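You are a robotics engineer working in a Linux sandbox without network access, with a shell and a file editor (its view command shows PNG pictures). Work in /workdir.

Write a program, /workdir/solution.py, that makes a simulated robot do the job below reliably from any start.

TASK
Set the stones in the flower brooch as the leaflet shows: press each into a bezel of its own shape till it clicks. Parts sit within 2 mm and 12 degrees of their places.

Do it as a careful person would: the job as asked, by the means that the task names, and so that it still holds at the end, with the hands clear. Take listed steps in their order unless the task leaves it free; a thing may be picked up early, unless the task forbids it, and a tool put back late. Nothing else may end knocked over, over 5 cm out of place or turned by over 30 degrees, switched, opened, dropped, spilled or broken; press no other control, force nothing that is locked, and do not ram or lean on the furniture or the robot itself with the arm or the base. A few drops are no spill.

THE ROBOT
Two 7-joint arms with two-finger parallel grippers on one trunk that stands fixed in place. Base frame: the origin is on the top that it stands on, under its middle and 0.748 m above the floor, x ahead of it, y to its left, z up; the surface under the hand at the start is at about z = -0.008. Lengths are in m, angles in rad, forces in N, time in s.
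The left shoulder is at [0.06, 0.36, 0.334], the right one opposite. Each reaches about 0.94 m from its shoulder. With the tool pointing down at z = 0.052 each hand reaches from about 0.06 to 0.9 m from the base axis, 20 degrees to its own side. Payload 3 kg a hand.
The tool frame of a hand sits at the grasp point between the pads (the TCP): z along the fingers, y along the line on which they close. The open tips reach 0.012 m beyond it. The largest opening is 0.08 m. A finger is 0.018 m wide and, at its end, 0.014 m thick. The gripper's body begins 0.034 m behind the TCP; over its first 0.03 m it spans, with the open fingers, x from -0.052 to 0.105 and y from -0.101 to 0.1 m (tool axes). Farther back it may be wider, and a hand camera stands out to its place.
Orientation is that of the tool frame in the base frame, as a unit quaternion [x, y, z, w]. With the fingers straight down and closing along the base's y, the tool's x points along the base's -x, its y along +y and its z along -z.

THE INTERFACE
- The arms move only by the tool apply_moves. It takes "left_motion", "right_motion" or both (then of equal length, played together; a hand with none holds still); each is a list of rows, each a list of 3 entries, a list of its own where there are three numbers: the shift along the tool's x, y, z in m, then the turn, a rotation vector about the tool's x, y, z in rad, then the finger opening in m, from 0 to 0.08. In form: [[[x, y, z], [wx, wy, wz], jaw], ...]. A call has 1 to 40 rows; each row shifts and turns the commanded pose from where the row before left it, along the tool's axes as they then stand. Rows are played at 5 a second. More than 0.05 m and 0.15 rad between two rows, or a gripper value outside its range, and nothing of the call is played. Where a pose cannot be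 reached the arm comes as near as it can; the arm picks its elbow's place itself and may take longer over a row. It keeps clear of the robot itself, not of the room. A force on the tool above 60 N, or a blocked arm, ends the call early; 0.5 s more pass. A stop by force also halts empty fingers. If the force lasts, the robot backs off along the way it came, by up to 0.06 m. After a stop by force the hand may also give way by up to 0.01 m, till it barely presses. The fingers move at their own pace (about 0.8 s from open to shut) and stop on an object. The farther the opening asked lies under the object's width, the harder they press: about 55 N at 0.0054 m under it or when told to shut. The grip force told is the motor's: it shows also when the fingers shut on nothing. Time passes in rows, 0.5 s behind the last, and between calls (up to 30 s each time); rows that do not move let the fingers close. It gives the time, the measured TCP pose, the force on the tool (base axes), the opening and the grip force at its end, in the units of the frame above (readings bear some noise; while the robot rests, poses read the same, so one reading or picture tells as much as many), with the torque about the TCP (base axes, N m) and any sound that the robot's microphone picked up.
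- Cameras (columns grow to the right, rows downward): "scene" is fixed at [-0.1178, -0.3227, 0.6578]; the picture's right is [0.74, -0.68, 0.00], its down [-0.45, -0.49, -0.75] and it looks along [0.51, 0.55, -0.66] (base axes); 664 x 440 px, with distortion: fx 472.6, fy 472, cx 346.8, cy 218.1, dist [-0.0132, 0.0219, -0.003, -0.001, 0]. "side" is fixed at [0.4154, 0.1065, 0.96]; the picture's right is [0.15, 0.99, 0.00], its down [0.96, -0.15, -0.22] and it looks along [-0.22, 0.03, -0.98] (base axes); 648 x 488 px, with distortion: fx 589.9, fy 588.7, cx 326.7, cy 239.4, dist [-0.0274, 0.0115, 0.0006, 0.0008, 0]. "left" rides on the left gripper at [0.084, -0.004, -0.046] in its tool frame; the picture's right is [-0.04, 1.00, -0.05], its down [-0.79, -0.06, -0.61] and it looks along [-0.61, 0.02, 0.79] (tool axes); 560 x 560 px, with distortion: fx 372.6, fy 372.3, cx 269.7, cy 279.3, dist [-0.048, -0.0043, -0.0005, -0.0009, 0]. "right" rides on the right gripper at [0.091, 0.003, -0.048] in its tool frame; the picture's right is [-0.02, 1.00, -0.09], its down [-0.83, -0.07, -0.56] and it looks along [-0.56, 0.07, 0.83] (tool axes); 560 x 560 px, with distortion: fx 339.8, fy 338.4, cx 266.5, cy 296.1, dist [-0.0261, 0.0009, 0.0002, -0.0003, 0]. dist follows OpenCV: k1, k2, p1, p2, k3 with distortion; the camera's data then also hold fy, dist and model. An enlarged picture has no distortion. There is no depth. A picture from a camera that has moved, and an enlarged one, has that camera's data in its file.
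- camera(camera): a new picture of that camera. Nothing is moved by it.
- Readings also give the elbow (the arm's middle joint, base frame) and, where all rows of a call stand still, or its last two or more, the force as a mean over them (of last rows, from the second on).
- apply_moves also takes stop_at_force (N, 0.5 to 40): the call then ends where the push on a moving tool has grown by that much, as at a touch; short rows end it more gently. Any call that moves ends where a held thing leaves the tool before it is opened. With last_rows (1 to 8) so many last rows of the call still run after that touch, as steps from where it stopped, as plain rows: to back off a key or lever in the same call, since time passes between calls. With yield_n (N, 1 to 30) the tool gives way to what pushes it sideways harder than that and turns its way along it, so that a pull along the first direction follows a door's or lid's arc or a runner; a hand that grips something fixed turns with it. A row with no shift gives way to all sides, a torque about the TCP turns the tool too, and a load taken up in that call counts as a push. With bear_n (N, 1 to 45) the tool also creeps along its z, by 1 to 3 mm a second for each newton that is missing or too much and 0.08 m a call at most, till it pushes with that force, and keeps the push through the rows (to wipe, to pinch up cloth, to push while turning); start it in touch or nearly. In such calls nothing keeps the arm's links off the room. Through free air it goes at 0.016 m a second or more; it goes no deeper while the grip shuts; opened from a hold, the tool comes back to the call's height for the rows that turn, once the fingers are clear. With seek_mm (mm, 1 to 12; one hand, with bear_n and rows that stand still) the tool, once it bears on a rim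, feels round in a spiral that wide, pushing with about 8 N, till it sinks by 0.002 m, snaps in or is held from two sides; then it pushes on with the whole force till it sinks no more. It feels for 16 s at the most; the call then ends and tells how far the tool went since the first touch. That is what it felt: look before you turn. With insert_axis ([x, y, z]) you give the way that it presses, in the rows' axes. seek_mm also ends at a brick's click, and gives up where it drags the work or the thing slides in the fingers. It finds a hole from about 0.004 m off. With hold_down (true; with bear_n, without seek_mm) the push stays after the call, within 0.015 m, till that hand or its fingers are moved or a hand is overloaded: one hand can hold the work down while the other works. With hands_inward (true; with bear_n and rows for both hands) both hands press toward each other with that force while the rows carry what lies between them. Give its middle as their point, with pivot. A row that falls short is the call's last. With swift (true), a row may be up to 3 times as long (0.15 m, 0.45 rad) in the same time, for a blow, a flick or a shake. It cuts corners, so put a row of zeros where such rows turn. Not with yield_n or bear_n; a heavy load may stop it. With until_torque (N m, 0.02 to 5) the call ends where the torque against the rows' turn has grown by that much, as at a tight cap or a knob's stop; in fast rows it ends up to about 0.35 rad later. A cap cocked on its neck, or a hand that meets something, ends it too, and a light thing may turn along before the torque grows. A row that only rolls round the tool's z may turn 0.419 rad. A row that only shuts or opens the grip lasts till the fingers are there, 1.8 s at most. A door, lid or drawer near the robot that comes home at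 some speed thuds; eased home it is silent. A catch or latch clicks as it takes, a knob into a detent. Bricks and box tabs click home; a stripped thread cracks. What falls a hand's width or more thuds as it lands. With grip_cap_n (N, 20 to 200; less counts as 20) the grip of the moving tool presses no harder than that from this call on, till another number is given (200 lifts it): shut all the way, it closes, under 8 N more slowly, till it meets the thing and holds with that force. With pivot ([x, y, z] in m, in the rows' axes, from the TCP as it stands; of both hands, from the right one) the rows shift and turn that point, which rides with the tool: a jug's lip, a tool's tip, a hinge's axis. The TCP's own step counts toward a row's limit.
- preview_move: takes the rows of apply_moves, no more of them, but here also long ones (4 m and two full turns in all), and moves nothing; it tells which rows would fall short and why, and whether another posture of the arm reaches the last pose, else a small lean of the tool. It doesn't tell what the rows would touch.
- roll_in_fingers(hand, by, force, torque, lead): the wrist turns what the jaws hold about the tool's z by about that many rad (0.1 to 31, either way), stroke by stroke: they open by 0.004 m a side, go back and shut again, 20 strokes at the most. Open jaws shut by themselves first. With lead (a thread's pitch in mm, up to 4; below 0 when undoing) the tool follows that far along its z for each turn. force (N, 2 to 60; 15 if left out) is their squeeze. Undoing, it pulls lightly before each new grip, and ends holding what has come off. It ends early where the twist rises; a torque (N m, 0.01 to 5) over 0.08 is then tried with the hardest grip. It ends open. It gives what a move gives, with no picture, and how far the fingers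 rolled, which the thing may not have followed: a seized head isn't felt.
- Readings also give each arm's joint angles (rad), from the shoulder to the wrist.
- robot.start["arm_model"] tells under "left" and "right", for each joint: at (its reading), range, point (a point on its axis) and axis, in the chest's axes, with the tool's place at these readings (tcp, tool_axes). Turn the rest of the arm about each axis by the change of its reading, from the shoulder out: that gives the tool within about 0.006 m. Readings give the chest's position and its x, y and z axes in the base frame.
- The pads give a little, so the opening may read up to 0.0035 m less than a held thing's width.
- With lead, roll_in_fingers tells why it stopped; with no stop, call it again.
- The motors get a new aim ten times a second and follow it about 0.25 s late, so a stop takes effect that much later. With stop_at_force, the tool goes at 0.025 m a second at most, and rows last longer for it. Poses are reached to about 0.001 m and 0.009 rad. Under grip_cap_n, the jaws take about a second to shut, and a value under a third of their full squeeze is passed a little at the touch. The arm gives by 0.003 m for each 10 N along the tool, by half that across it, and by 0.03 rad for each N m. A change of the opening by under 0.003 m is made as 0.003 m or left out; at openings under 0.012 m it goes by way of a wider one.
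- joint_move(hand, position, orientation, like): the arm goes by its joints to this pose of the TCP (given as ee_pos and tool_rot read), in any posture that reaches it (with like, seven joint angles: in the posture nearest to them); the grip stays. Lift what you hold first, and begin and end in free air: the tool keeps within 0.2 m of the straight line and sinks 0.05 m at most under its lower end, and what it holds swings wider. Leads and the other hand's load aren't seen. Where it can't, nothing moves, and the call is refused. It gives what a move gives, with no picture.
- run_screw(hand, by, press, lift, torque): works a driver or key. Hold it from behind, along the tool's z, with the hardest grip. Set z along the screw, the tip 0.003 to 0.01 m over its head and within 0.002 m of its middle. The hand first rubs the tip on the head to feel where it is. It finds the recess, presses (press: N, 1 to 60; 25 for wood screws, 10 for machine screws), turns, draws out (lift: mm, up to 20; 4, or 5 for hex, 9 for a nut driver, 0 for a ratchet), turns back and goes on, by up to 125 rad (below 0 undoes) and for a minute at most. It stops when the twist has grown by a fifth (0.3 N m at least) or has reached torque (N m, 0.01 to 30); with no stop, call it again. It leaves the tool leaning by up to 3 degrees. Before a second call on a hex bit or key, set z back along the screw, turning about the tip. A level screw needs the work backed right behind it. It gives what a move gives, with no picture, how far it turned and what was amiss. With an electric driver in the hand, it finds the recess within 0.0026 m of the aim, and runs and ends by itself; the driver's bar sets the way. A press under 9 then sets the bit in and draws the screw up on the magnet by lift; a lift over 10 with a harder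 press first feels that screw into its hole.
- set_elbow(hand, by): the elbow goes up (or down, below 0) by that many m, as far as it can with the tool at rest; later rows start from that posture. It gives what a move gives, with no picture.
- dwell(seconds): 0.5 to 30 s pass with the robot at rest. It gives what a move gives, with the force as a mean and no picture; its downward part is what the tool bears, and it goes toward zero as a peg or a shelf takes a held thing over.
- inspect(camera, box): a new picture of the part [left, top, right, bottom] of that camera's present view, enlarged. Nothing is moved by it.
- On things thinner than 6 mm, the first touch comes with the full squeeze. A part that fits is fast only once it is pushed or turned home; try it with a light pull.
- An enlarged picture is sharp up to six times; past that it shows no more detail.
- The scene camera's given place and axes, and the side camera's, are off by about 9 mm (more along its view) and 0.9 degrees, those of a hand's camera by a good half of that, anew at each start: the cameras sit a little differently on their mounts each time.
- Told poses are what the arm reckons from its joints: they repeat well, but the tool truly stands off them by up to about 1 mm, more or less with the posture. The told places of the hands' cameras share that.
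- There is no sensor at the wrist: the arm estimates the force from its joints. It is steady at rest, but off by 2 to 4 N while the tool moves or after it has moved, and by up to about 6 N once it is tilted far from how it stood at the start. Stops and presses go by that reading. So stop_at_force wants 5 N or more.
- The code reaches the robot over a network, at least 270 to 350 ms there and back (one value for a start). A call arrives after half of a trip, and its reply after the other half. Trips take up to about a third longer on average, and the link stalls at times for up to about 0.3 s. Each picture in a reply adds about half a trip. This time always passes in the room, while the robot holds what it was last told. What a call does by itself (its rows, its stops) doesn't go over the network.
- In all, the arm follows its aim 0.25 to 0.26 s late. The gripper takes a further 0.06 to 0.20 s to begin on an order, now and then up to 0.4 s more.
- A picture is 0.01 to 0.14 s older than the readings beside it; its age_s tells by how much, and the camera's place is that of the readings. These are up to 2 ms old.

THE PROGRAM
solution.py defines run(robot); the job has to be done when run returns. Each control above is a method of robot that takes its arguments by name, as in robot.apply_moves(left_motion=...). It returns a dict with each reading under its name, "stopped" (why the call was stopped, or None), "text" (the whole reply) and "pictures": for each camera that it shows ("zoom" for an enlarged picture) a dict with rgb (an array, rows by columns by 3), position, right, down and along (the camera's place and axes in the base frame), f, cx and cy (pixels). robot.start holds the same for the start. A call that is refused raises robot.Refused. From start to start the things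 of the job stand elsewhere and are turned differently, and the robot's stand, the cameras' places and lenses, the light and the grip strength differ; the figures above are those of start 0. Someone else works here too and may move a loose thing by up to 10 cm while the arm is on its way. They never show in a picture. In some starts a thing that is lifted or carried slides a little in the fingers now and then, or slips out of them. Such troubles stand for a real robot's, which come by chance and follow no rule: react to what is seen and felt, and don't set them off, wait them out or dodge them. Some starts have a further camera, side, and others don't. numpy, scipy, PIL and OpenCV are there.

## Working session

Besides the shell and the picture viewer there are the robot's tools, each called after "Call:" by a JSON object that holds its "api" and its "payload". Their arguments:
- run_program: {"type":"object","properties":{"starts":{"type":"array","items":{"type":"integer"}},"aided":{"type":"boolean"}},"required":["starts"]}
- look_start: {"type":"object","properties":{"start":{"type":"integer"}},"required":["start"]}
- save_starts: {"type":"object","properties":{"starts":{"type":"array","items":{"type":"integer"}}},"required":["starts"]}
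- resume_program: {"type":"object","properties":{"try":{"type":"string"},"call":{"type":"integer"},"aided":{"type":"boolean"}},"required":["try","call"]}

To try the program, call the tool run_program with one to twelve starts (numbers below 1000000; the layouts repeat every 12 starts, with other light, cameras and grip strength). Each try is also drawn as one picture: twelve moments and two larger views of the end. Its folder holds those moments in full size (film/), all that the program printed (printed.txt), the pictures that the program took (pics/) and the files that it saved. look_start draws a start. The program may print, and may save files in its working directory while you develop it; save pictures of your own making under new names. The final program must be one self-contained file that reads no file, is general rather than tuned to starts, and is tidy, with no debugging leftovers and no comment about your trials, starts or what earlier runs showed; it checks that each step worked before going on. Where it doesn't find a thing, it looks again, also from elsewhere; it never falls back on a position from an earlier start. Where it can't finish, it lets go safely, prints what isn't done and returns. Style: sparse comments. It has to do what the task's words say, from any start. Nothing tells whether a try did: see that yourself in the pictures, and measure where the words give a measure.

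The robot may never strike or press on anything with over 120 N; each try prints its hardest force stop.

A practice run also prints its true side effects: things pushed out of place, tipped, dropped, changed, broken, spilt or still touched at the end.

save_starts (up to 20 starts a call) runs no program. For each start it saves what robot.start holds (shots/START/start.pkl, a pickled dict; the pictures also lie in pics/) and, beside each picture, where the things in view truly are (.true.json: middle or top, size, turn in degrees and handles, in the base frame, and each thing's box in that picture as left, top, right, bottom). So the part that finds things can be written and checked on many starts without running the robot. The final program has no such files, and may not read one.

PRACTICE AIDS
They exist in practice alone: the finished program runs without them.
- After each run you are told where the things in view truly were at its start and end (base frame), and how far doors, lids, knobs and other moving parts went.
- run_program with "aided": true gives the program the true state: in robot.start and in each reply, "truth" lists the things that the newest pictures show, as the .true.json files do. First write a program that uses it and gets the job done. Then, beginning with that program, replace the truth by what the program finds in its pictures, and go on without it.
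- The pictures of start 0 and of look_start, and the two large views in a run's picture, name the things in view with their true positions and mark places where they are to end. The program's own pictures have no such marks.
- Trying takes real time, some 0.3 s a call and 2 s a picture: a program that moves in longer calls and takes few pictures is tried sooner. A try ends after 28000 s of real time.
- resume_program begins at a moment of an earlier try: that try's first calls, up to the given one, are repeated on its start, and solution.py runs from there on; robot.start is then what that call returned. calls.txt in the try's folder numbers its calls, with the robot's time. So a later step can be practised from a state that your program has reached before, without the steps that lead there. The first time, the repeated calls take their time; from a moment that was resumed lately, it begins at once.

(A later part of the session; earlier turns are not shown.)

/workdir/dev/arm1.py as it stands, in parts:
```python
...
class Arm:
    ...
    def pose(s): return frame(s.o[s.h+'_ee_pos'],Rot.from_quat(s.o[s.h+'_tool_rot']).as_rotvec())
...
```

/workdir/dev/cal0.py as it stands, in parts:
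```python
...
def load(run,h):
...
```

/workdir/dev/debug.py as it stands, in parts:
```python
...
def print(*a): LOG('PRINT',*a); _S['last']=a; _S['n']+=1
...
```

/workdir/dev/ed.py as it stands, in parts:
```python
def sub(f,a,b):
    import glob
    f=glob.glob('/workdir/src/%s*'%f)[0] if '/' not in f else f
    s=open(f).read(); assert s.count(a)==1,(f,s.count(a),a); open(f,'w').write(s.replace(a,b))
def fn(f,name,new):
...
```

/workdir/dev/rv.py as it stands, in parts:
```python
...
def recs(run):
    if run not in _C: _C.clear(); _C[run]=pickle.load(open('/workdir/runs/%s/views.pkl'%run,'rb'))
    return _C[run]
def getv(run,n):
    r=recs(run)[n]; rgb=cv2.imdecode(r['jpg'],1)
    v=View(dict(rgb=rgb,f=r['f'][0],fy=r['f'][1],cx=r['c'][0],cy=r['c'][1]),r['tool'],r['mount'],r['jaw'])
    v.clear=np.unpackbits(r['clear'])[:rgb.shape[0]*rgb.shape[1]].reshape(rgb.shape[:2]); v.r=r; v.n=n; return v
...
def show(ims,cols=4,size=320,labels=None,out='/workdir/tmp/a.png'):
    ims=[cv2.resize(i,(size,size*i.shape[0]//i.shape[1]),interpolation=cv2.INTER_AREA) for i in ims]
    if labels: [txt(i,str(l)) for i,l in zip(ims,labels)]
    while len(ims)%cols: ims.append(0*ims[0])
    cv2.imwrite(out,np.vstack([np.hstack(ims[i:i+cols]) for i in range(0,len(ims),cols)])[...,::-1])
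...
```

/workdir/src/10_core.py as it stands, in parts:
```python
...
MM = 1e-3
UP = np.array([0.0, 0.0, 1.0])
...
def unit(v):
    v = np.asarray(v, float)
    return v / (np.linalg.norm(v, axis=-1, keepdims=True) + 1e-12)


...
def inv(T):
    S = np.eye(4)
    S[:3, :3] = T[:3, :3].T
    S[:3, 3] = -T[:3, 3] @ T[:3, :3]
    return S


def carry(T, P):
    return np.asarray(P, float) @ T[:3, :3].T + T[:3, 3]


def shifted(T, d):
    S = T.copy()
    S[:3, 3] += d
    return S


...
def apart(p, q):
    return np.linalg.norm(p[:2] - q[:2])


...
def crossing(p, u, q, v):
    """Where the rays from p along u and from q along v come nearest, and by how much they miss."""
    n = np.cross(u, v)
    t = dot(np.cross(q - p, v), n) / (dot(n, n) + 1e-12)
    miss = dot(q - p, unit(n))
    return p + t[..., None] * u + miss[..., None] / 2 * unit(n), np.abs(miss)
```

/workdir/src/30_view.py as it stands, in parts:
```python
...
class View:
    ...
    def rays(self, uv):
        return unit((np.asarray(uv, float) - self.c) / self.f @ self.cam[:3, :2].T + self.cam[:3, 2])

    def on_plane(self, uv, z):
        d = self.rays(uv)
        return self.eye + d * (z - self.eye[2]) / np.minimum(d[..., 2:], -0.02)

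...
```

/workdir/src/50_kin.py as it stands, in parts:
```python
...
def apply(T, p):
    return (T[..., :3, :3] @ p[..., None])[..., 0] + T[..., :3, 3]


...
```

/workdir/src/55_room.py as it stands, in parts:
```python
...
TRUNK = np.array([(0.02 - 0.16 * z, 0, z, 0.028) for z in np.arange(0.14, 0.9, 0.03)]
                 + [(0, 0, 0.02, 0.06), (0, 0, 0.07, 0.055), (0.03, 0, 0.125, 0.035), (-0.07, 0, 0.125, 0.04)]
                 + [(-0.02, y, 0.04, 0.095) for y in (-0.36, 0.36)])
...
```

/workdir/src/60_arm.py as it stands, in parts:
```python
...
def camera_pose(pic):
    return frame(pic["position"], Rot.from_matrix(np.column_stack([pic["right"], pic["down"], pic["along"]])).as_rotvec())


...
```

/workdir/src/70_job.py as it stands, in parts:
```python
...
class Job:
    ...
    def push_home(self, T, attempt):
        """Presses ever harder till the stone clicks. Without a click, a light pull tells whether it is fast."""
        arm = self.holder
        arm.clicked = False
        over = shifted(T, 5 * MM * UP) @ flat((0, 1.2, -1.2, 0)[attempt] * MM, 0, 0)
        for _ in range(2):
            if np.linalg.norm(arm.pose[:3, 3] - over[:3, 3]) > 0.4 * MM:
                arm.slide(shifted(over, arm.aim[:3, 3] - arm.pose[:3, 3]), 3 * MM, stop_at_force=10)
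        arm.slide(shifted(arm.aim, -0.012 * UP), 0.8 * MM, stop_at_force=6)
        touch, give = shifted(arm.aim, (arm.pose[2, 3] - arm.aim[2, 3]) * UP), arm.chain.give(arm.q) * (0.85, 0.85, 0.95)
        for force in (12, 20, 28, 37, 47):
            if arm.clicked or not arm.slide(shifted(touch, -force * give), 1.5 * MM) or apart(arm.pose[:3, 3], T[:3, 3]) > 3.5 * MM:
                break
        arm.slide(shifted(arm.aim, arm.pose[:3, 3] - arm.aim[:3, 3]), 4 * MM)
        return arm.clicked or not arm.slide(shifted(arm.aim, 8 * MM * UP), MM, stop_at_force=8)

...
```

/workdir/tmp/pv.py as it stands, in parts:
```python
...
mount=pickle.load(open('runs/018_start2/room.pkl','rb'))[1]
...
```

```bash
cd /workdir && cat build.sh dev/debug.py dev/ed.py dev/sm dev/lg; ls dev tmp runs; cat tmp/pv.py; cat tmp/exp.py
```

```text
cd /workdir; if [ "$1" = final ]; then cat src/*.py > solution.py; else cat src/*.py dev/debug.py $1 > solution.py; fi; python -c "import runpy;runpy.run_path('/workdir/solution.py')"; wc -l solution.py


# ======== DEV ONLY
import pickle as _pk, time as _tm, traceback as _tb
np.set_printoptions(precision=2,suppress=True,linewidth=220)
_F=None; _V=[]; _J=[]; _S={'t':0,'truth':[],'n':0}; _print=print
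def LOG(*a): _print('%5.0f'%_S['t'],*a,file=_F,flush=True)
def print(*a): LOG('PRINT',*a); _S['last']=a; _S['n']+=1
def _st(s): return '%s %s yaw%.0f tilt%.0f q%.2f'%(s.kind,(s.middle*1e3).round(1),np.degrees(yaw_of(s.pose)),np.degrees(s.tilt),s.quality)
def _tr(p):
    c=[t for t in _S['truth'] if 'yaw' in t and np.linalg.norm(np.array(t['centre'])-p)<.02 and 'frame' not in t['name'] and 'board' not in t['name']]
    c.sort(key=lambda t:np.linalg.norm(np.array(t['centre'])-p))
    return '| TRUE %s %s %s %s'%(c[0]['name'],np.array(c[0]['centre'])*1e3,c[0]['yaw'],c[0]['tilt']) if c else ''
def _T(T): return '%s yaw%.0f lean%.0f roll%.0f'%((T[:3,3]*1e3).round(1),np.degrees(np.arctan2(-T[0,1],T[1,1])),-np.degrees(np.arcsin(T[2,0])),np.degrees(np.arcsin(T[2,1])))
def _wrap(cls,name,after=None,before=None):
    f=getattr(cls,name) if cls else globals()[name]
    def g(*a,**k):
        if before: before(*a,**k)
        t=_tm.process_time(); r=f(*a,**k); _S['dt']=_tm.process_time()-t
        if after: after(r,*a,**k)
        return r
    if cls: setattr(cls,name,g)
    else: globals()[name]=g
def _note(ok,arm,o):
    _S['t']=o['t']
    if _tb.extract_stack()[-4].name=='push_home': _S['push'].append('%s%s'%(arm.force.round().astype(int),(arm.pose[:3,3]*1e3-_S['T']).round(1))+(' '+o['heard'] if o.get('heard') else '')+('' if ok else '!'))
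    elif not ok or o.get('heard'): LOG('  !',arm.side,str(o.get('stopped')).split('): ')[-1].replace("the force on the tool changed by as much as was asked; the commanded pose now lies on the row's line, as far along as the tool got",'F-stop'),o.get('heard'),*[k for k in o if 'out of reach' in k],'F',arm.force,'at',(arm.pose[:3,3]*1e3).round(1),'w',arm.width)
_wrap(Arm,'note',_note)
def _look(v,arm,*a,**k):
    v.n=len(_V); _V.append(dict(jpg=cv2.imencode('.png',v.rgb,[cv2.IMWRITE_PNG_COMPRESSION,1])[1],f=v.f,c=v.c,tool=v.tool,mount=arm.mount,told=arm.told,jaw=v.jaw,side=arm.side,clear=np.packbits(v.clear),by=[f.name for f in _tb.extract_stack() if f.name not in('g','_look','<listcomp>')][-1],truth=_S['truth'],
        block=arm.room.block,scale=arm.room.scale,point=a[0] if a else None,seated=list(arm.room.seated),held=_S['job'].held and (_S['job'].held.kind,_S['job'].held.pose)))
_wrap(Arm,'look',_look)
_wrap(Arm,'jump',lambda r,arm,T,q: np.abs(arm.q-q).max()>.2 and LOG('  posture off',arm.side,q,arm.q))
_wrap(Arm,'route',lambda r,arm,q: len(r)>2 and LOG('  route',arm.side,len(r),round(_S['dt'],1)))
_wrap(None,'fit_mount',lambda r,f,b,told,*a: LOG('mount',(inv(told)@r[0])[:3,3]*1e3,rotvec(inv(told)@r[0])*1e3,r[1][:3,3]*1e3,'s%.4f share%.2f'%r[2:],[v.jaw for v in f]))
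_wrap(None,'find_leaflets',lambda r,P,t: LOG('leaflets',len(P),[np.r_[T[:2,3]*1e3,np.degrees(yaw_of(T)),w*1e3].round() for T,w in r]))
_wrap(None,'recognise',lambda r,views,*a,**k: r and LOG('  rec v%s'%[v.n for v in views],_st(r[0]),'/',*['%s t%.0f %.2f'%(s.kind,np.degrees(s.tilt),s.quality) for s in r[1:] if s.kind!=r[0].kind or abs(s.tilt-r[0].tilt)>.5][:2],_tr(r[0].middle)))
_wrap(Job,'survey',lambda r,j,*a: LOG('SURVEY',j.surveys,*['%s%.0f'%(s.kind[:3],s.trust*100) for s in j.room.loose]))
_wrap(Job,'examine',lambda r,j,s: LOG('EXAMINED',_st(r)))
_wrap(Job,'choose_grasp',lambda r,j,s,*a: LOG('GRASP',r[1] and (r[0].side,_T(r[1].tool),'w%.1f'%(r[1].width*1e3),bool(r[1].square),'c%.1f'%r[1].cost),'cpu%.1f'%_S['dt']))
_wrap(Job,'pick',lambda r,j,arm,*a: LOG('PICKED w',arm.width,'short',((j.held.pose-inv(a[1].tool)@a[0].pose)[:3,3]*1e3).round(1),'q',arm.q))
_wrap(Job,'set_down',before=lambda j,T: LOG('SETDOWN',_T(T),_st(j.held.within(T))))
_wrap(Job,'push_home',lambda r,j,T,*a: LOG('PUSH',r,*_S['push']),lambda j,T,*a:_S.update(push=[],T=T[:3,3]*1e3))
_wrap(Job,'prepare',lambda r,j:_pk.dump((vars(j.room),j.right.mount,j.left.mount),open('room.pkl','wb')))
def _fit(r,s,views,*a,**k):
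    by=[f.name for f in _tb.extract_stack()]
    if 'recognise' not in by: LOG('  fit',by[-3],'v%d'%views[0].n,_st(r),'d(tool)',((r.middle-s.middle)@views[0].tool[:3,:3]*1e3).round(1),_tr(r.middle))
_wrap(Stone,'fitted',_fit)
def _fe(r,views,*a):
    if _tb.extract_stack()[-3].name=='track_block': LOG('  block v%d'%views[0].n,r[0]*1e3,round(r[1],2))
_wrap(None,'fit_edges',_fe)
_wrap(Job,'__init__',before=lambda j,r:_S.update(job=j))
class _R:
    def __init__(s,r): s.r=r
    def __getattr__(s,n): return getattr(s.r,n)
    def joint_move(s,**k):
        j=_S['job']; rec=[k['hand'],j.right.q,j.left.q,np.array(k['like'])]
        try: o=s.r.joint_move(**k)
        except s.r.Refused as e:
            _J.append(rec+[str(e)]); LOG('  REFUSED',*rec,np.round(k['position'],3)*1e3,str(e)[:30]); raise
        _J.append(rec+[None]); return o
    def inspect(s,**k):
        o=s.r.inspect(**k); _S['truth']=o.get('truth',[]); return o
_run=run
def run(robot):
    global _F
    _F=open('log.txt','w')
    try: _run(_R(robot))
    finally:
        _pk.dump(_V,open('views.pkl','wb')); _pk.dump(({k:v for k,v in robot.start.items() if k!='pictures'},_J),open('jumps.pkl','wb')); _print(_S.get('last'),'prints',_S['n'],'views',len(_V),'cpu',round(_tm.process_time()))

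def sub(f,a,b):
    import glob
    f=glob.glob('/workdir/src/%s*'%f)[0] if '/' not in f else f
    s=open(f).read(); assert s.count(a)==1,(f,s.count(a),a); open(f,'w').write(s.replace(a,b))
def fn(f,name,new):
    import glob,re
    f=glob.glob('/workdir/src/%s*'%f)[0]
    s=open(f).read(); m=list(re.finditer(r'^( *)def %s\('%name,s,re.M)); assert len(m)==1,(name,len(m)); m=m[0]; ind=len(m.group(1))
    L=s[m.start():].split('\n'); k=1
    while k<len(L) and (not L[k].strip() or len(L[k])-len(L[k].lstrip())>ind): k+=1
    while not L[k-1].strip(): k-=1
    open(f,'w').write(s[:m.start()]+new.strip('\n')+'\n'+'\n'.join(L[k:]) if new else s[:m.start()].rstrip('\n')+'\n'+'\n'.join(L[k:]))
#!/bin/sh
for d in /workdir/runs/$1_*; do echo "== ${d##*start} refused $(grep -c REFUSED $d/log.txt) relays $(grep -c SETDOWN $d/log.txt) pushfail $(grep -c 'PUSH False' $d/log.txt) surveys $(grep -c SURVEY $d/log.txt) stops $(grep -c '  !' $d/log.txt):" $(grep -h PRINT $d/log.txt | cut -c13-60 | sort | uniq -c | sed 's/$/;/'); done
#!/bin/sh
# lg run from to
grep -v ' rec v\[[0-9]*\] \|mount\|leaflets\|  block\|  route\|SURVEY' /workdir/runs/$1/log.txt | sed 's/REFUSED \([a-z]*\) .*\(\[[^[]*\]\) it.*/REFUSED \1 \2/; s/ q \[.*//; s/blue petal stone\|green leaf stone\|pink bud stone\|brooch pearl//' | tr -s ' ' | sed -n "${2:-1},${3:-\$}p" | cut -c1-170
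dev:
arm0.py
arm1.py
arm2.py
b1.py
b2.py
base.py
c1.py
cal0.py
cal1.py
debug.py
e1.py
e2.py
e3.py
e4.py
e5.py
e6.py
e7.py
ed.py
f1.py
f2.py
f3.py
f4.py
geo1.py
geo2.py
h1.py
jumps.py
k1.py
k2.py
lg
lib.py
mont.py
old_view.py
rv.py
s1.py
s2.py
sm
truth.py

runs:
002_start1
003_start0
004_start0
005_start0
006_start0
007_start25
007_start29
008_start25
008_start27
008_start29
008_start35
009_start24
009_start26
009_start28
009_start30
009_start31
009_start32
009_start33
009_start34
010_start0
011_start0
012_start0
013_start3
014_start0
014_start1
014_start10
014_start11
014_start2
014_start3
014_start4
014_start5
014_start6
014_start7
014_start8
014_start9
015_start3
015_start6
016_start0
016_start1
016_start11
016_start18
016_start19
016_start2
016_start21
016_start4
016_start5
016_start8
017_start2
018_start2

tmp:
a.png
b.png
cal.pkl
cal0.npy
exp.py
j.py
k.py
pv.py
s.py
scene0.png
scene6.png
side0.png
side6.png
x0.pkl
import sys,re; sys.path.insert(0,'dev')
from rv import *
from collections import Counter
D=pickle.load(open('runs/018_start2/pv.pkl','rb')); S=[]
mount=pickle.load(open('runs/018_start2/room.pkl','rb'))[1]
for d in D:
    m=re.search(r'\(row (\d+): (.*?); short by ([\d.]+) m and ([\d.]+)',d['text'])
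    d['why']=m and (m[2],int(m[1])>1)
    if m and int(m[1])>1 and 'meet' in m[2] and float(m[4])<.01:
        d['L']=shifted(d['T'],-d['u']*((int(m[1])-1)*.005-float(m[3]))); S.append(d)
if __name__=='__main__':
    print(Counter(d['why'] for d in D))
    for c in((.06,.36),(0,0)):
        for d in sorted([d for d in S if d['c']==c and d['L'][2,3]<.02],key=lambda d:apart(d['L'][:3,3],np.array(c)))[:14]:
            print(c,'az%.0f dyaw%.0f lean%.0f'%(np.degrees(np.arctan2(d['u'][1],d['u'][0])),d['dyaw'],d['lean']),[round(apart(carry(d['L'],p),np.array(c))*1e3) for p in((0,0,0),(0,0,-.068),(0,.07,-.068),(0,-.07,-.068),(.08,0,-.06))],d['why'][0][-12:])

def _run(robot):
    import re
    job=Job(robot); job.prepare(); room=job.room; D=[]; rng=np.random.default_rng(1)
    for arm,c,az,n in [(job.right,(.06,.36),-55,150),(job.right,(.06,.36),-15,60),(job.right,(0,0),10,110),(job.right,(0,0),45,60)]:
        u=np.array([np.cos(np.radians(az)),np.sin(np.radians(az)),0]); r0=.24 if c[1] else .2
        arm.travel(flat(*(np.r_[c,.1]+.26*u),np.radians(az+180))@DOWN); arm.grip(0.02)
        for k in range(n):
            dyaw=rng.uniform(-180,180); lean=rng.uniform(-53,33); z=rng.choice([.01,.01,.04,.07,.15]); a=np.radians(az+rng.uniform(-20,20)); u=np.array([np.cos(a),np.sin(a),0])
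            if np.cos(np.radians(dyaw))*lean<0 and k%3: dyaw=wrap(dyaw+180,360)
            T=flat(*(np.r_[c,z]+r0*u),a+np.radians(180+dyaw))@DOWN@frame(w=(0,-np.radians(lean),0))
            X=inv(arm.aim)@T
            rows=[[X[:3,3].tolist(),rotvec(X).tolist(),.02]]+[[(-.005*u@T[:3,:3]).tolist(),[0,0,0],.02]]*39
            try: o=robot.preview_move(**{arm.side+'_motion':rows})
            except robot.Refused as e: print(e); continue
            D.append(dict(c=c,u=u,T=T,dyaw=dyaw,lean=lean,text=o['text'],qo=arm.other.q,q=arm.q))
    _pk.dump(D,open('pv.pkl','wb')); job.finish()
```

```bash
cd /workdir && python - <<'E'
exec(open('dev/ed.py').read())
fn('50','give','')
sub('70',"""        touch, give = shifted(arm.aim, (arm.pose[2, 3] - arm.aim[2, 3]) * UP), arm.chain.give(arm.q) * (0.85, 0.85, 0.95)
""","""        touch = shifted(arm.aim, (arm.pose[2, 3] - arm.aim[2, 3]) * UP)
        # For each newton the arm yields upward and a little away from its shoulder.
        give = 0.42 * MM * (UP + 0.27 * unit((T[:3, 3] - arm.chain.shoulder) * (1, 1, 0)))
""")
E
sh build.sh; python tmp/pv.py; cat dev/rv.py
```

```text
1600 solution.py
Counter({("the arm would meet the robot's body", True): 262, ('the arm would meet the other arm', True): 55, ('joint 2, 7 at its end (1 is at the shoulder)', False): 23, ('the arm would meet the other arm', False): 16, ('joint 7 at its end (1 is at the shoulder)', False): 14, ('the arm is stretched', False): 5, ("the arm would meet the robot's body", False): 5})
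(0.06, 0.36) az-73 dyaw174 lean-53 [124, 178, 196, 187, 123] robot's body
(0.06, 0.36) az-36 dyaw-179 lean-52 [126, 179, 191, 194, 123] robot's body
(0.06, 0.36) az-61 dyaw158 lean-51 [129, 179, 209, 174, 126] robot's body
(0.06, 0.36) az-37 dyaw4 lean29 [129, 162, 180, 172, 228] robot's body
(0.06, 0.36) az-66 dyaw-173 lean-46 [137, 186, 192, 204, 125] robot's body
(0.06, 0.36) az-60 dyaw129 lean-46 [137, 172, 222, 140, 129] robot's body
(0.06, 0.36) az-70 dyaw-136 lean-43 [137, 173, 147, 220, 125] robot's body
(0.06, 0.36) az-57 dyaw145 lean-45 [138, 179, 219, 162, 126] robot's body
(0.06, 0.36) az-46 dyaw14 lean23 [138, 164, 191, 165, 234] robot's body
(0.06, 0.36) az-51 dyaw38 lean21 [141, 161, 207, 137, 225] robot's body
(0.06, 0.36) az-14 dyaw-174 lean-42 [142, 187, 194, 205, 123] robot's body
(0.06, 0.36) az-36 dyaw154 lean-42 [143, 185, 219, 175, 127] robot's body
(0.06, 0.36) az-42 dyaw19 lean18 [144, 164, 196, 160, 236] robot's body
(0.06, 0.36) az-63 dyaw2 lean15 [144, 161, 178, 173, 236] robot's body
(0, 0) az0 dyaw-165 lean-44 [53, 99, 113, 129, 37] robot's body
(0, 0) az14 dyaw-166 lean-42 [57, 101, 115, 131, 38] robot's body
(0, 0) az30 dyaw1 lean27 [58, 89, 114, 113, 157] robot's body
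(0, 0) az-2 dyaw17 lean29 [60, 92, 126, 104, 157] robot's body
(0, 0) az-1 dyaw-8 lean26 [60, 90, 109, 119, 158] robot's body
(0, 0) az21 dyaw7 lean26 [60, 90, 118, 109, 158] robot's body
(0, 0) az9 dyaw28 lean27 [62, 91, 131, 95, 156] robot's body
(0, 0) az11 dyaw-5 lean25 [64, 92, 112, 119, 162] robot's body
(0, 0) az52 dyaw-12 lean23 [65, 91, 106, 123, 161] robot's body
(0, 0) az25 dyaw173 lean-37 [66, 107, 132, 123, 39] robot's body
(0, 0) az29 dyaw164 lean-36 [68, 107, 138, 117, 41] robot's body
(0, 0) az23 dyaw-9 lean18 [70, 90, 108, 121, 164] robot's body
(0, 0) az46 dyaw-33 lean22 [70, 92, 90, 137, 160] robot's body
(0, 0) az27 dyaw-41 lean23 [73, 95, 85, 144, 160] robot's body
import sys,pickle,glob,time
for f in sorted(glob.glob('/workdir/src/*.py')): exec(compile(open(f).read(),f,'exec'))
np.set_printoptions(precision=2,suppress=True,linewidth=220)
_C={}
def recs(run):
    if run not in _C: _C.clear(); _C[run]=pickle.load(open('/workdir/runs/%s/views.pkl'%run,'rb'))
    return _C[run]
def getv(run,n):
    r=recs(run)[n]; rgb=cv2.imdecode(r['jpg'],1)
    v=View(dict(rgb=rgb,f=r['f'][0],fy=r['f'][1],cx=r['c'][0],cy=r['c'][1]),r['tool'],r['mount'],r['jaw'])
    v.clear=np.unpackbits(r['clear'])[:rgb.shape[0]*rgb.shape[1]].reshape(rgb.shape[:2]); v.r=r; v.n=n; return v
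def dots(im,uv,col=(255,0,0)):
    for p in uv: cv2.circle(im,tuple(np.clip(p*16,-1e5,1e5).astype(int)),14,col,-1,cv2.LINE_AA,4)
    return im
def sdraw(im,v,st,col=(255,0,0),step=.0012):
    T=inv(v.cam)@st.pose; return dots(im,v.pixels(carry(T,st.silhouette(T,v,step)[0])),col)
def txt(im,s,y=14,sc=.45): cv2.putText(im,s,(2,y),0,sc,(0,0,0),3); cv2.putText(im,s,(2,y),0,sc,(255,255,255),1); return im
def kind_of(t): return [k for k in OUTLINE if k in t['name']][0]
def tstones(tr): return [t for t in tr if 'stone' in t['name'] or 'brooch pearl' in t['name']]
def show(ims,cols=4,size=320,labels=None,out='/workdir/tmp/a.png'):
    ims=[cv2.resize(i,(size,size*i.shape[0]//i.shape[1]),interpolation=cv2.INTER_AREA) for i in ims]
    if labels: [txt(i,str(l)) for i,l in zip(ims,labels)]
    while len(ims)%cols: ims.append(0*ims[0])
    cv2.imwrite(out,np.vstack([np.hstack(ims[i:i+cols]) for i in range(0,len(ims),cols)])[...,::-1])
if __name__=='__main__':
    ns=[int(a) for a in sys.argv[2:]]; show([getv(sys.argv[1],n).rgb for n in ns],min(4,len(ns)),320 if len(ns)>3 else 420,ns)
```

```bash
cd /workdir && cat > tmp/pf.py <<'E'
exec(open('tmp/pv.py').read().split("if __name__")[0])
from scipy.optimize import least_squares
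B=[d for d in S if 'body' in d['why'][0]]
L=np.array([d['L'] for d in B]); C=np.array([d['c'] for d in B]); isb=C[:,1]>0
print(len(B),isb.sum(), mount[:3,3])
def model(x,full=False):
    P=np.array([(0,x[0],-x[1]),(0,-x[0],-x[1]),(0,0,-x[2]),(x[3],0,-x[4]),(0,0,-x[5]),(0,0,-x[6]),(x[18],0,-x[19])])*1e-3
    r=np.array([x[7],x[7],x[8],x[9],x[10],x[11],x[20]])*1e-3
    W=apply(L[:,None],P[None])
    h=np.linalg.norm(W[...,:2]-C[:,None]-np.where(isb[:,None,None],0,x[14:16]*1e-3)-np.where(isb[:,None,None],0,W[...,2:]*np.array([x[16]*1e-2,0])),axis=-1)
    g=h-r-np.where(isb,x[12],x[13])[:,None]*1e-3
    return g if full else g.min(1)*1e3
x0=np.array([70,68,68,80,60,140,0,45,60,35,50,15,90,30,0,0,0,0,-40,65,20.])
r=least_squares(lambda x:np.r_[model(x),(x-x0)/30],x0,loss='soft_l1')
print(r.x.round(1)); e=model(r.x); print(e[isb].std(),e[~isb].std(),Counter(zip(isb,model(r.x,True).argmin(1))))
print(np.sort(e[isb]).round(),np.sort(e[~isb]).round())
E
python tmp/pf.py
```

```text
262 136 [ 0.09  0.   -0.05]
[ 81.9  53.7  70.2  97.8  70.2 156.5  27.7  30.5  62.7  21.3  60.1  26.9  97.6  17.7  45.1  -0.8 -34.2   0.  -37.5  62.4  18.8]
8.534534797503449 9.31662809176579 Counter({(np.False_, np.int64(2)): 57, (np.True_, np.int64(1)): 42, (np.True_, np.int64(3)): 37, (np.True_, np.int64(0)): 35, (np.False_, np.int64(1)): 28, (np.False_, np.int64(0)): 24, (np.True_, np.int64(2)): 16, (np.False_, np.int64(3)): 13, (np.True_, np.int64(4)): 6, (np.False_, np.int64(4)): 4})
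[-33. -32. -28. -20. -14. -13.  -9.  -7.  -6.  -6.  -5.  -5.  -4.  -4.  -4.  -4.  -4.  -3.  -3.  -3.  -3.  -3.  -3.  -2.  -2.  -2.  -2.  -2.  -2.  -2.  -2.  -2.  -2.  -2.  -2.  -1.  -1.  -1.  -1.  -1.  -1.  -1.  -1.
  -1.  -1.  -1.  -1.  -1.  -1.  -1.  -1.  -1.  -0.  -0.  -0.  -0.  -0.  -0.  -0.  -0.  -0.  -0.  -0.  -0.  -0.  -0.  -0.  -0.  -0.  -0.   0.   0.   0.   0.   0.   0.   0.   0.   0.   0.   0.   1.   1.   1.   1.   1.
   1.   1.   1.   1.   1.   1.   1.   1.   1.   1.   1.   1.   1.   1.   1.   1.   1.   2.   2.   2.   2.   2.   2.   2.   2.   2.   2.   2.   2.   2.   2.   2.   2.   2.   2.   3.   3.   3.   3.   3.   3.   4.   4.
   4.   5.   5.   7.  15.  19.  70.] [-18. -13. -12. -12. -12. -10. -10. -10. -10. -10.  -9.  -8.  -8.  -8.  -8.  -8.  -8.  -7.  -7.  -7.  -7.  -7.  -7.  -7.  -7.  -6.  -6.  -6.  -6.  -6.  -6.  -6.  -6.  -6.  -6.  -5.  -5.  -5.  -4.  -4.  -4.  -4.  -3.
  -3.  -3.  -3.  -3.  -3.  -2.  -2.  -2.  -2.  -1.  -1.  -1.  -1.  -1.  -1.  -1.  -0.  -0.  -0.  -0.  -0.  -0.   0.   0.   1.   1.   1.   1.   1.   2.   2.   2.   2.   2.   2.   2.   3.   3.   3.   3.   3.   3.   4.
   4.   4.   5.   5.   6.   6.   6.   7.   7.   7.   7.   7.   7.   7.   8.   8.   9.   9.   9.  10.  10.  11.  11.  11.  11.  12.  13.  13.  14.  14.  14.  16.  16.  16.  22.  22.  24.  30.  31.  37.]
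```

```bash
cd /workdir && sh dev/lg 016_start11 | grep -n -B3 -A3 "GRASP None" | head -40; grep 'rec v\[[0-9]*, ' runs/016_start11/log.txt | cut -c1-150 | tail -12
```

```text
34- 295 PUSH True [ 0 1 -2][ 0.4 -0.4 4.9] [ 0 0 -2][-1. 0.2 5.1] [-1 0 -1][-0.6 0.7 2.2]! [ 0 3 11][-1.2 -1.3 2.2] [ 1 7 18][-1.7 -1.6 1. ] snap [ 1 2 -2][-1.7 -1.6 1.2]
35- 311 rec v[73, 74] petal [69.1 53.7 1.8] yaw-16 tilt0 q0.84 / petal t180 0.79 bud t1 0.37 | TRUE [70. 53. 2.] -15.0 0
36- 311 EXAMINED petal [69.1 53.7 1.8] yaw-16 tilt0 q0.84
37: 311 GRASP None cpu5.1
38- 311 PRINT petal: the stone can't be taken where it lies
39- 325 rec v[75, 76] petal [69. 53.9 1.8] yaw-15 tilt0 q0.91 / petal t180 0.73 bud t1 0.38 | TRUE [70. 53. 2.] -15.0 0
40- 325 EXAMINED petal [69. 53.9 1.8] yaw-15 tilt0 q0.91
41: 325 GRASP None cpu5.6
42- 325 PRINT petal: the stone can't be taken where it lies
43- 342 rec v[77, 78] petal [69.1 53.9 1.6] yaw-15 tilt0 q0.83 / petal t180 0.79 leaf t1 0.34 | TRUE [70. 53. 2.] -15.0 0
44- 342 EXAMINED petal [69.1 53.9 1.6] yaw-15 tilt0 q0.83
45: 342 GRASP None cpu5.7
46- 342 PRINT petal: the stone can't be taken where it lies
47- 356 rec v[79, 80] petal [69. 53.9 1.8] yaw-15 tilt0 q0.95 / petal t180 0.80 bud t0 0.37 | TRUE [70. 53. 2.] -15.0 0
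48- 356 EXAMINED petal [69. 53.9 1.8] yaw-15 tilt0 q0.95
49: 356 GRASP None cpu5.7
50- 356 PRINT petal: the stone can't be taken where it lies
51- 372 rec v[81, 82] petal [69.1 53.7 1.7] yaw-15 tilt0 q0.81 / petal t180 0.75 bud t180 0.41 | TRUE [70. 53. 2.] -15.0 0
52- 372 EXAMINED petal [69.1 53.7 1.7] yaw-15 tilt0 q0.81
53: 372 GRASP None cpu5.8
54- 372 PRINT petal: the stone can't be taken where it lies
55- 386 rec v[83, 84] petal [69.2 53.6 1.5] yaw-15 tilt0 q0.84 / petal t180 0.81 bud t0 0.39 | TRUE [70. 53. 2.] -15.0 0
56- 386 EXAMINED petal [69.2 53.6 1.5] yaw-15 tilt0 q0.84
57: 386 GRASP None cpu5.6
58- 386 PRINT petal: the stone can't be taken where it lies
59- 401 rec v[85, 86] petal [69.1 53.6 1.5] yaw-15 tilt1 q0.77 / petal t180 0.77 bud t180 0.41 | TRUE [70. 53. 2.] -15.0 0
60- 401 EXAMINED petal [69.1 53.6 1.5] yaw-15 tilt1 q0.77
61: 401 GRASP None cpu5.7
62- 401 PRINT petal: the stone can't be taken where it lies
63- 417 rec v[87, 88] petal [69. 53.5 1.5] yaw-16 tilt0 q0.89 / petal t180 0.75 pearl t0 0.36 | TRUE [70. 53. 2.] -15.0 0
64- 417 EXAMINED petal [69. 53.5 1.5] yaw-16 tilt0 q0.89
65: 417 GRASP None cpu6.0
66- 417 PRINT petal: the stone can't be taken where it lies
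67- 432 rec v[89, 90] petal [69.1 53.9 1.7] yaw-16 tilt0 q0.85 / petal t180 0.76 bud t1 0.38 | TRUE [70. 53. 2.] -15.0 0
68- 432 EXAMINED petal [69.1 53.9 1.7] yaw-16 tilt0 q0.85
69: 432 GRASP None cpu5.6
70- 432 PRINT petal: the stone can't be taken where it lies
71- 455 rec v[91, 92] petal [68.8 53.4 1.3] yaw-15 tilt0 q0.80 / petal t180 0.80 leaf t0 0.36 | TRUE [70. 53. 2.] -15.0 0
72- 455 EXAMINED petal [68.8 53.4 1.3] yaw-15 tilt0 q0.80
73: 455 GRASP None cpu5.2
  608   rec v[109, 110] petal [69.  53.8  1.7] yaw-16 tilt0 q0.79 / petal t180 0.74 bud t180 0.39 | TRUE blue petal stone [70. 53.  2.] -15.0 0
  622   rec v[111, 112] petal [69.  53.7  1.4] yaw-15 tilt0 q0.85 / petal t180 0.81 bud t0 0.42 | TRUE blue petal stone [70. 53.  2.] -15.0 0
  636   rec v[113, 114] petal [68.7 53.4  1.5] yaw-15 tilt0 q0.85 / petal t180 0.76 bud t0 0.39 | TRUE blue petal stone [70. 53.  2.] -15.0 0
  651   rec v[115, 116] petal [69.  53.4  1.6] yaw-15 tilt1 q0.79 / petal t180 0.70 bud t1 0.39 | TRUE blue petal stone [70. 53.  2.] -15.0 0
  667   rec v[117, 118] petal [68.9 54.   2. ] yaw-15 tilt0 q0.91 / petal t180 0.73 bud t0 0.40 | TRUE blue petal stone [70. 53.  2.] -15.0 0
  680   rec v[119, 120] petal [69.  53.6  1.5] yaw-15 tilt1 q0.83 / petal t180 0.76 pearl t0 0.40 | TRUE blue petal stone [70. 53.  2.] -15.0 0
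  693   rec v[121, 122] petal [69.1 53.8  1.9] yaw-15 tilt0 q0.81 / petal t180 0.78 bud t0 0.40 | TRUE blue petal stone [70. 53.  2.] -15.0 0
  706   rec v[123, 124] petal [69.  53.8  1.5] yaw-15 tilt0 q0.83 / petal t180 0.79 bud t1 0.33 | TRUE blue petal stone [70. 53.  2.] -15.0 0
  724   rec v[125, 126] petal [68.5 53.6  1.5] yaw-16 tilt1 q0.83 / petal t179 0.82 leaf t0 0.35 | TRUE blue petal stone [70. 53.  2.] -15.0 0
  761   rec v[127, 128] petal [68.8 53.8  1.3] yaw-16 tilt0 q0.86 / petal t180 0.84 pearl t0 0.42 | TRUE blue petal stone [70. 53.  2.] -15.0 0
  780   rec v[129, 130] petal [69.  53.7  1.9] yaw-15 tilt1 q0.85 / petal t180 0.74 leaf t1 0.37 | TRUE blue petal stone [70. 53.  2.] -15.0 0
  797   rec v[131, 132] petal [68.9 53.3  1.5] yaw-15 tilt0 q0.89 / petal t180 0.89 pearl t1 0.34 | TRUE blue petal stone [70. 53.  2.] -15.0 0
```

```bash
cd /workdir && cat > tmp/t.py <<'E'
import sys; sys.path.insert(0,'dev')
from rv import *
R=recs('016_start11')
print([(i,r['by']) for i,r in enumerate(R[:30])])
ims=[]
import json
for cam in('scene','side'):
    try: im=cv2.imread('shots/11/pics/000_%s.png'%cam)[...,::-1].copy(); ims.append(im)
    except Exception as e: print(e)
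st=pickle.load(open('shots/11/start.pkl','rb'))
p=st['pictures']['scene']; im=p['rgb'].copy(); im=cv2.resize(im,None,fx=2,fy=2,interpolation=cv2.INTER_CUBIC)
Tc=camera_pose(p)
for b in TRUNK:
    Q=carry(inv(Tc),b[:3])
    if Q[2]>.05: cv2.circle(im,(int(2*(Q[0]/Q[2]*p['f']+p['cx'])),int(2*(Q[1]/Q[2]*p['f']+p['cy']))),int(2*b[3]/Q[2]*p['f']),(255,0,0),1)
v=getv('016_start11',14); a=cv2.resize(v.rgb,(440,440)); v=getv('016_start11',15); b=cv2.resize(v.rgb,(440,440))
cv2.imwrite('tmp/a.png',np.hstack([im[:,100:1000],np.vstack([a,b])])[...,::-1])
E
python tmp/t.py
```

```text
[(0, 'look_at_fingers'), (1, 'look_at_fingers'), (2, 'look_at_fingers'), (3, 'look_at_fingers'), (4, 'look_at_fingers'), (5, 'look_at_fingers'), (6, 'find_block'), (7, 'prepare'), (8, 'look_ahead'), (9, 'look_ahead'), (10, 'look_ahead'), (11, 'prepare'), (12, 'prepare'), (13, 'survey'), (14, 'survey'), (15, 'survey'), (16, 'survey'), (17, 'survey'), (18, 'survey'), (19, 'survey'), (20, 'survey'), (21, 'survey'), (22, 'survey'), (23, 'survey'), (24, 'survey'), (25, 'survey'), (26, 'survey'), (27, 'survey'), (28, 'survey'), (29, 'survey')]
```

View /workdir/tmp/a.png

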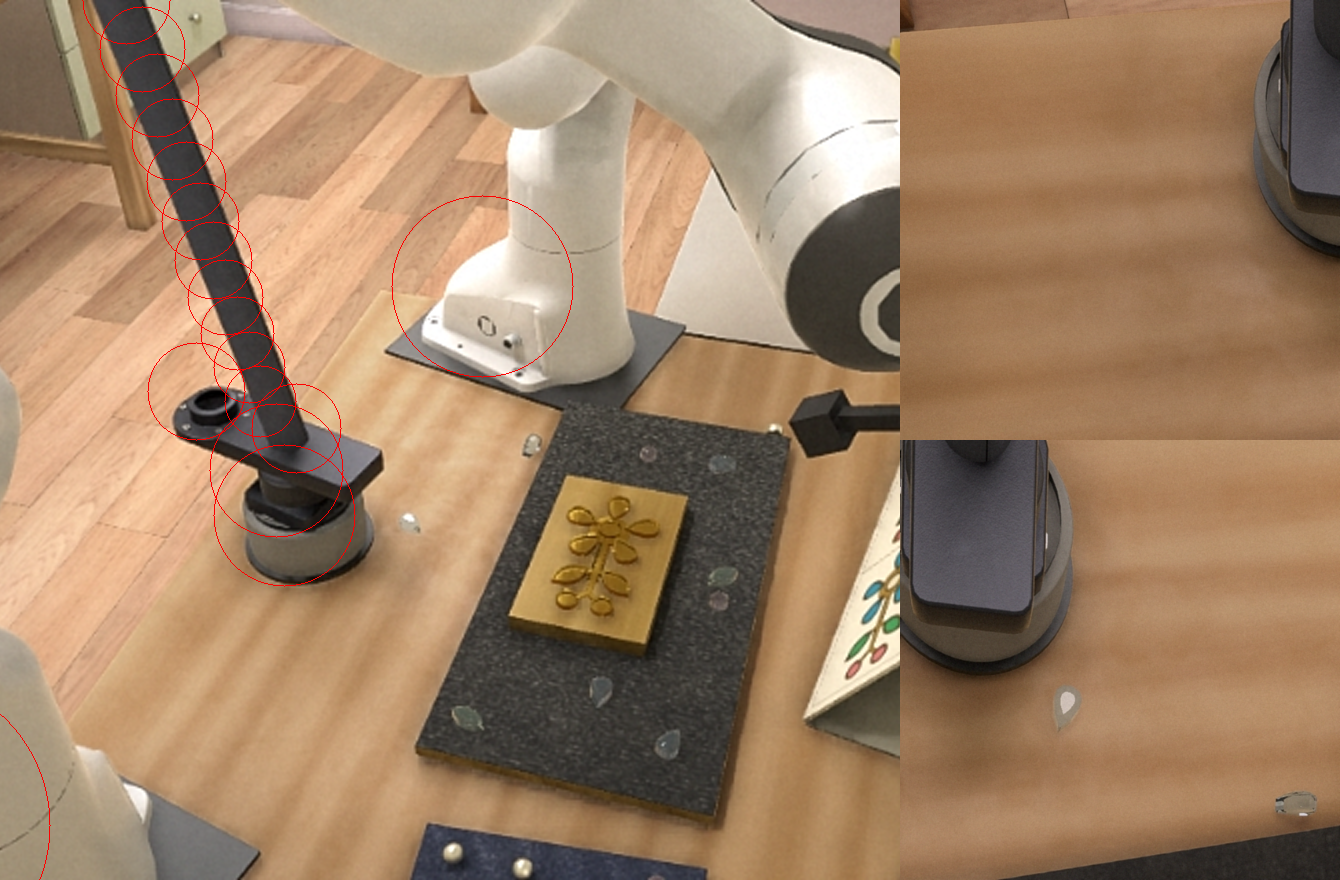

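```bash
cd /workdir && cat >> tmp/t.py <<'E'
v=getv('016_start11',15); k=v.size[0]/440
px=lambda x,y: np.array([x-900,y-440])*k
for q in [(978,674),(1040,655),(1068,610),(920,655)]: P=v.on_plane(px(*q),0.0); print('foot',P*1e3,np.linalg.norm(P[:2])*1e3)
def sr(x,y): return unit(np.array([(x+100)/2-p['cx'],y/2-p['cy'],p['f']])@Tc[:3,:3].T)
for a,b in [((913,606),(351,488)),((1032,614),(383,449))]: print('plate',crossing(v.eye,v.rays(px(*a)),Tc[:3,3],sr(*b)))
np.set_printoptions(precision=4)
for a,b in [((913,606),(351,488)),((1032,614),(383,449))]: print('plate',crossing(v.eye,v.rays(px(*a)),Tc[:3,3],sr(*b)))
for b in [(285,440),(200,220),(118,5),(210,405),(303,500)]:
    u=sr(*b); print('y=0',Tc[:3,3]-u*Tc[1,3]/u[1])
E
python tmp/t.py | tail -13; cat >> tmp/pf.py <<'E'
for d in sorted([d for d in B if d['c']==(0,0)],key=lambda d:(round(d['L'][2,3],2),d['lean']))[::2]:
    print('z%.0f az%.0f dyaw%.0f lean%.0f'%(d['L'][2,3]*1e3,np.degrees(np.arctan2(d['u'][1],d['u'][0])),d['dyaw'],d['lean']),[round(apart(carry(d['L'],p),np.zeros(2))*1e3) for p in((0,0,0),(0,0,-.068),(0,.07,-.068),(0,-.07,-.068),(.08,0,-.06),(0,0,-.14))])
E
python tmp/pf.py | tail -64 | head -45
```

```text
foot [55.89  3.88  0.  ] 56.02448226013273
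foot [42.09 38.29  0.  ] 56.90400824925609
foot [16.26 53.35  0.  ] 55.776257407919985
foot [ 49.13 -28.1    0.  ] 56.59971030128078
plate (array([ 0.09, -0.02,  0.11]), np.float64(0.01742301573075812))
plate (array([0.08, 0.03, 0.11]), np.float64(0.015087330836575388))
plate (array([ 0.0853, -0.0221,  0.1092]), np.float64(0.01742301573075812))
plate (array([0.0807, 0.0286, 0.1075]), np.float64(0.015087330836575388))
y=0 [0.0158 0.     0.108 ]
y=0 [-0.0262  0.      0.2914]
y=0 [-0.0583  0.      0.4362]
y=0 [-0.0583  0.      0.1157]
y=0 [0.0234 0.     0.0475]
   4.   4.   5.   5.   6.   6.   6.   7.   7.   7.   7.   7.   7.   7.   8.   8.   9.   9.   9.  10.  10.  11.  11.  11.  11.  12.  13.  13.  14.  14.  14.  16.  16.  16.  22.  22.  24.  30.  31.  37.]
z10 az23 dyaw-117 lean-48 [84, 116, 89, 170, 80, 160]
z10 az29 dyaw-47 lean-42 [185, 158, 104, 221, 199, 139]
z10 az24 dyaw112 lean-41 [109, 132, 191, 91, 103, 167]
z10 az29 dyaw164 lean-36 [68, 107, 138, 117, 41, 149]
z10 az7 dyaw-37 lean-35 [135, 107, 70, 166, 161, 86]
z10 az16 dyaw115 lean-33 [109, 129, 188, 88, 99, 157]
z10 az44 dyaw-71 lean-30 [164, 156, 87, 226, 180, 157]
z10 az13 dyaw-94 lean-24 [148, 152, 86, 221, 153, 162]
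z10 az27 dyaw-112 lean-24 [123, 136, 86, 198, 114, 154]
z10 az-5 dyaw16 lean-21 [126, 103, 143, 103, 178, 79]
z10 az-1 dyaw111 lean-16 [133, 141, 205, 86, 125, 151]
z10 az39 dyaw-108 lean-12 [140, 145, 86, 211, 135, 152]
z10 az17 dyaw51 lean-5 [117, 113, 175, 71, 174, 110]
z10 az-9 dyaw-139 lean-4 [94, 98, 76, 152, 62, 102]
z10 az-7 dyaw-135 lean-3 [97, 100, 72, 156, 69, 102]
z10 az10 dyaw-63 lean0 [138, 138, 82, 203, 188, 138]
z10 az34 dyaw6 lean2 [85, 87, 117, 106, 167, 90]
z10 az10 dyaw62 lean3 [132, 134, 198, 80, 186, 136]
z10 az45 dyaw-77 lean6 [149, 151, 86, 219, 189, 153]
z10 az14 dyaw44 lean12 [84, 94, 148, 75, 162, 106]
z10 az9 dyaw20 lean13 [79, 94, 132, 99, 168, 109]
z10 az23 dyaw-9 lean18 [70, 90, 108, 121, 164, 112]
z10 az-4 dyaw-65 lean21 [122, 134, 86, 196, 185, 150]
z10 az27 dyaw-41 lean23 [73, 95, 85, 144, 160, 120]
z10 az10 dyaw32 lean23 [74, 98, 141, 95, 165, 125]
z10 az-1 dyaw-8 lean26 [60, 90, 109, 119, 158, 122]
z10 az9 dyaw28 lean27 [62, 91, 131, 95, 156, 122]
z10 az-2 dyaw17 lean29 [60, 92, 126, 104, 157, 126]
z40 az8 dyaw-27 lean-35 [120, 87, 69, 142, 148, 61]
z40 az20 dyaw114 lean-29 [83, 101, 160, 67, 76, 127]
z40 az2 dyaw-157 lean-21 [78, 101, 104, 139, 35, 126]
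z40 az39 dyaw-65 lean-13 [131, 125, 63, 193, 169, 121]
z40 az30 dyaw-146 lean-3 [73, 76, 71, 128, 44, 80]
z40 az55 dyaw-150 lean2 [73, 71, 69, 122, 41, 68]
z40 az28 dyaw-29 lean4 [83, 87, 83, 135, 162, 92]
z40 az9 dyaw-12 lean8 [81, 90, 103, 123, 167, 99]
z40 az24 dyaw-77 lean11 [129, 132, 69, 200, 173, 137]
z70 az16 dyaw-126 lean-36 [63, 92, 79, 143, 52, 129]
z70 az29 dyaw21 lean-26 [106, 79, 129, 76, 150, 54]
z70 az26 dyaw36 lean-19 [103, 86, 145, 62, 152, 72]
z70 az5 dyaw128 lean-17 [61, 75, 131, 61, 53, 92]
z70 az38 dyaw-51 lean-10 [79, 72, 38, 137, 133, 66]
z70 az26 dyaw-43 lean0 [59, 59, 53, 118, 130, 59]
z70 az1 dyaw-10 lean8 [62, 72, 92, 107, 149, 82]
```

```bash
cd /workdir && cat > tmp/t.py <<'E'
import sys; sys.path.insert(0,'dev')
from rv import *
out=[]
for run in ['016_start11','016_start0','016_start4','016_start19','016_start2','016_start18']:
    R=recs(run)
    for i,r in enumerate(R):
        cam=r['tool']@r['mount']; Q=carry(inv(cam),[(.06,-.025,.1),(.06,.025,.1)])
        uv=Q[:,:2]/Q[:,2:]*r['f']+r['c']
        if (Q[:,2]>0).all() and ((uv>30)&(uv<530)).all() and all(np.linalg.norm(cam[:3,3]-o.eye)>.06 for o in out): out.append(getv(run,i)); print(run,i,cam[:3,3],out[-1].size)
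pickle.dump([(v.rgb,v.f,v.c,v.cam) for v in out],open('tmp/tr.pkl','wb'))
show([v.rgb for v in out[:6]],3,400,list(range(6)))
E
python tmp/t.py
```

```text
016_start11 6 [0.3  0.14 0.55] [560 560]
016_start19 15 [ 0.3  -0.01  0.5 ] [560 560]
```

View /workdir/tmp/a.png

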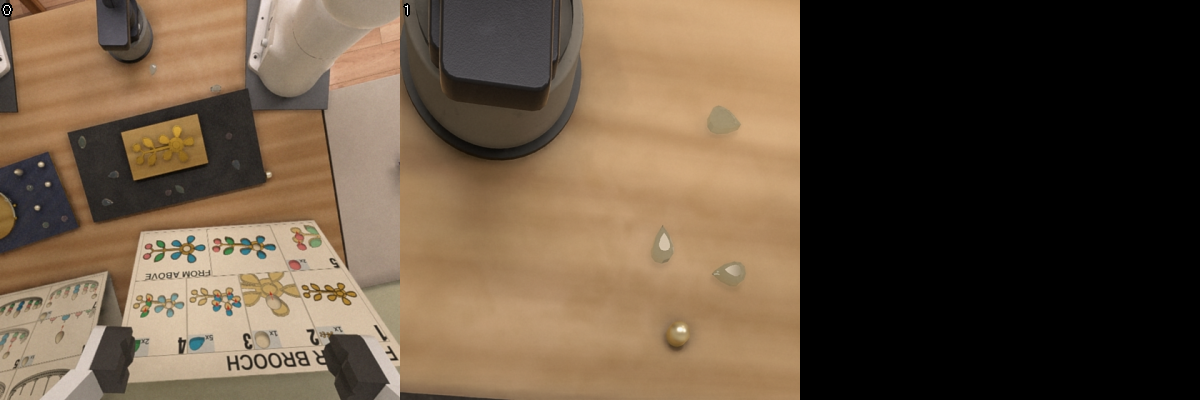

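```bash
cd /workdir && cat > tmp/t.py <<'E'
import sys; sys.path.insert(0,'dev')
from rv import *
np.set_printoptions(precision=4)
a=getv('016_start11',6); c=getv('016_start11',15); b=getv('016_start19',15)
print(c.eye)
for pa,pb,pc in [((100,44),(441,78),(913,606)),((128,45),(551,87),(1032,614))]:
    ua=a.rays(np.array(pa)*1.4); ub=b.rays((np.array(pb)-(400,0))*1.4); uc=c.rays((np.array(pc)-(900,440))*560/440)
    print(crossing(a.eye,ua,b.eye,ub),crossing(c.eye,uc,b.eye,ub))
E
python tmp/t.py
```

```text
[0.2626 0.0033 0.5005]
(array([ 0.0659, -0.0267,  0.0951]), np.float64(0.0017539877251256594)) (array([ 0.0776, -0.025 ,  0.1133]), np.float64(0.001648949086175594))
(array([0.0717, 0.0267, 0.1062]), np.float64(0.0019312668672825176)) (array([0.078 , 0.0257, 0.1188]), np.float64(0.0006334093846460192))
```

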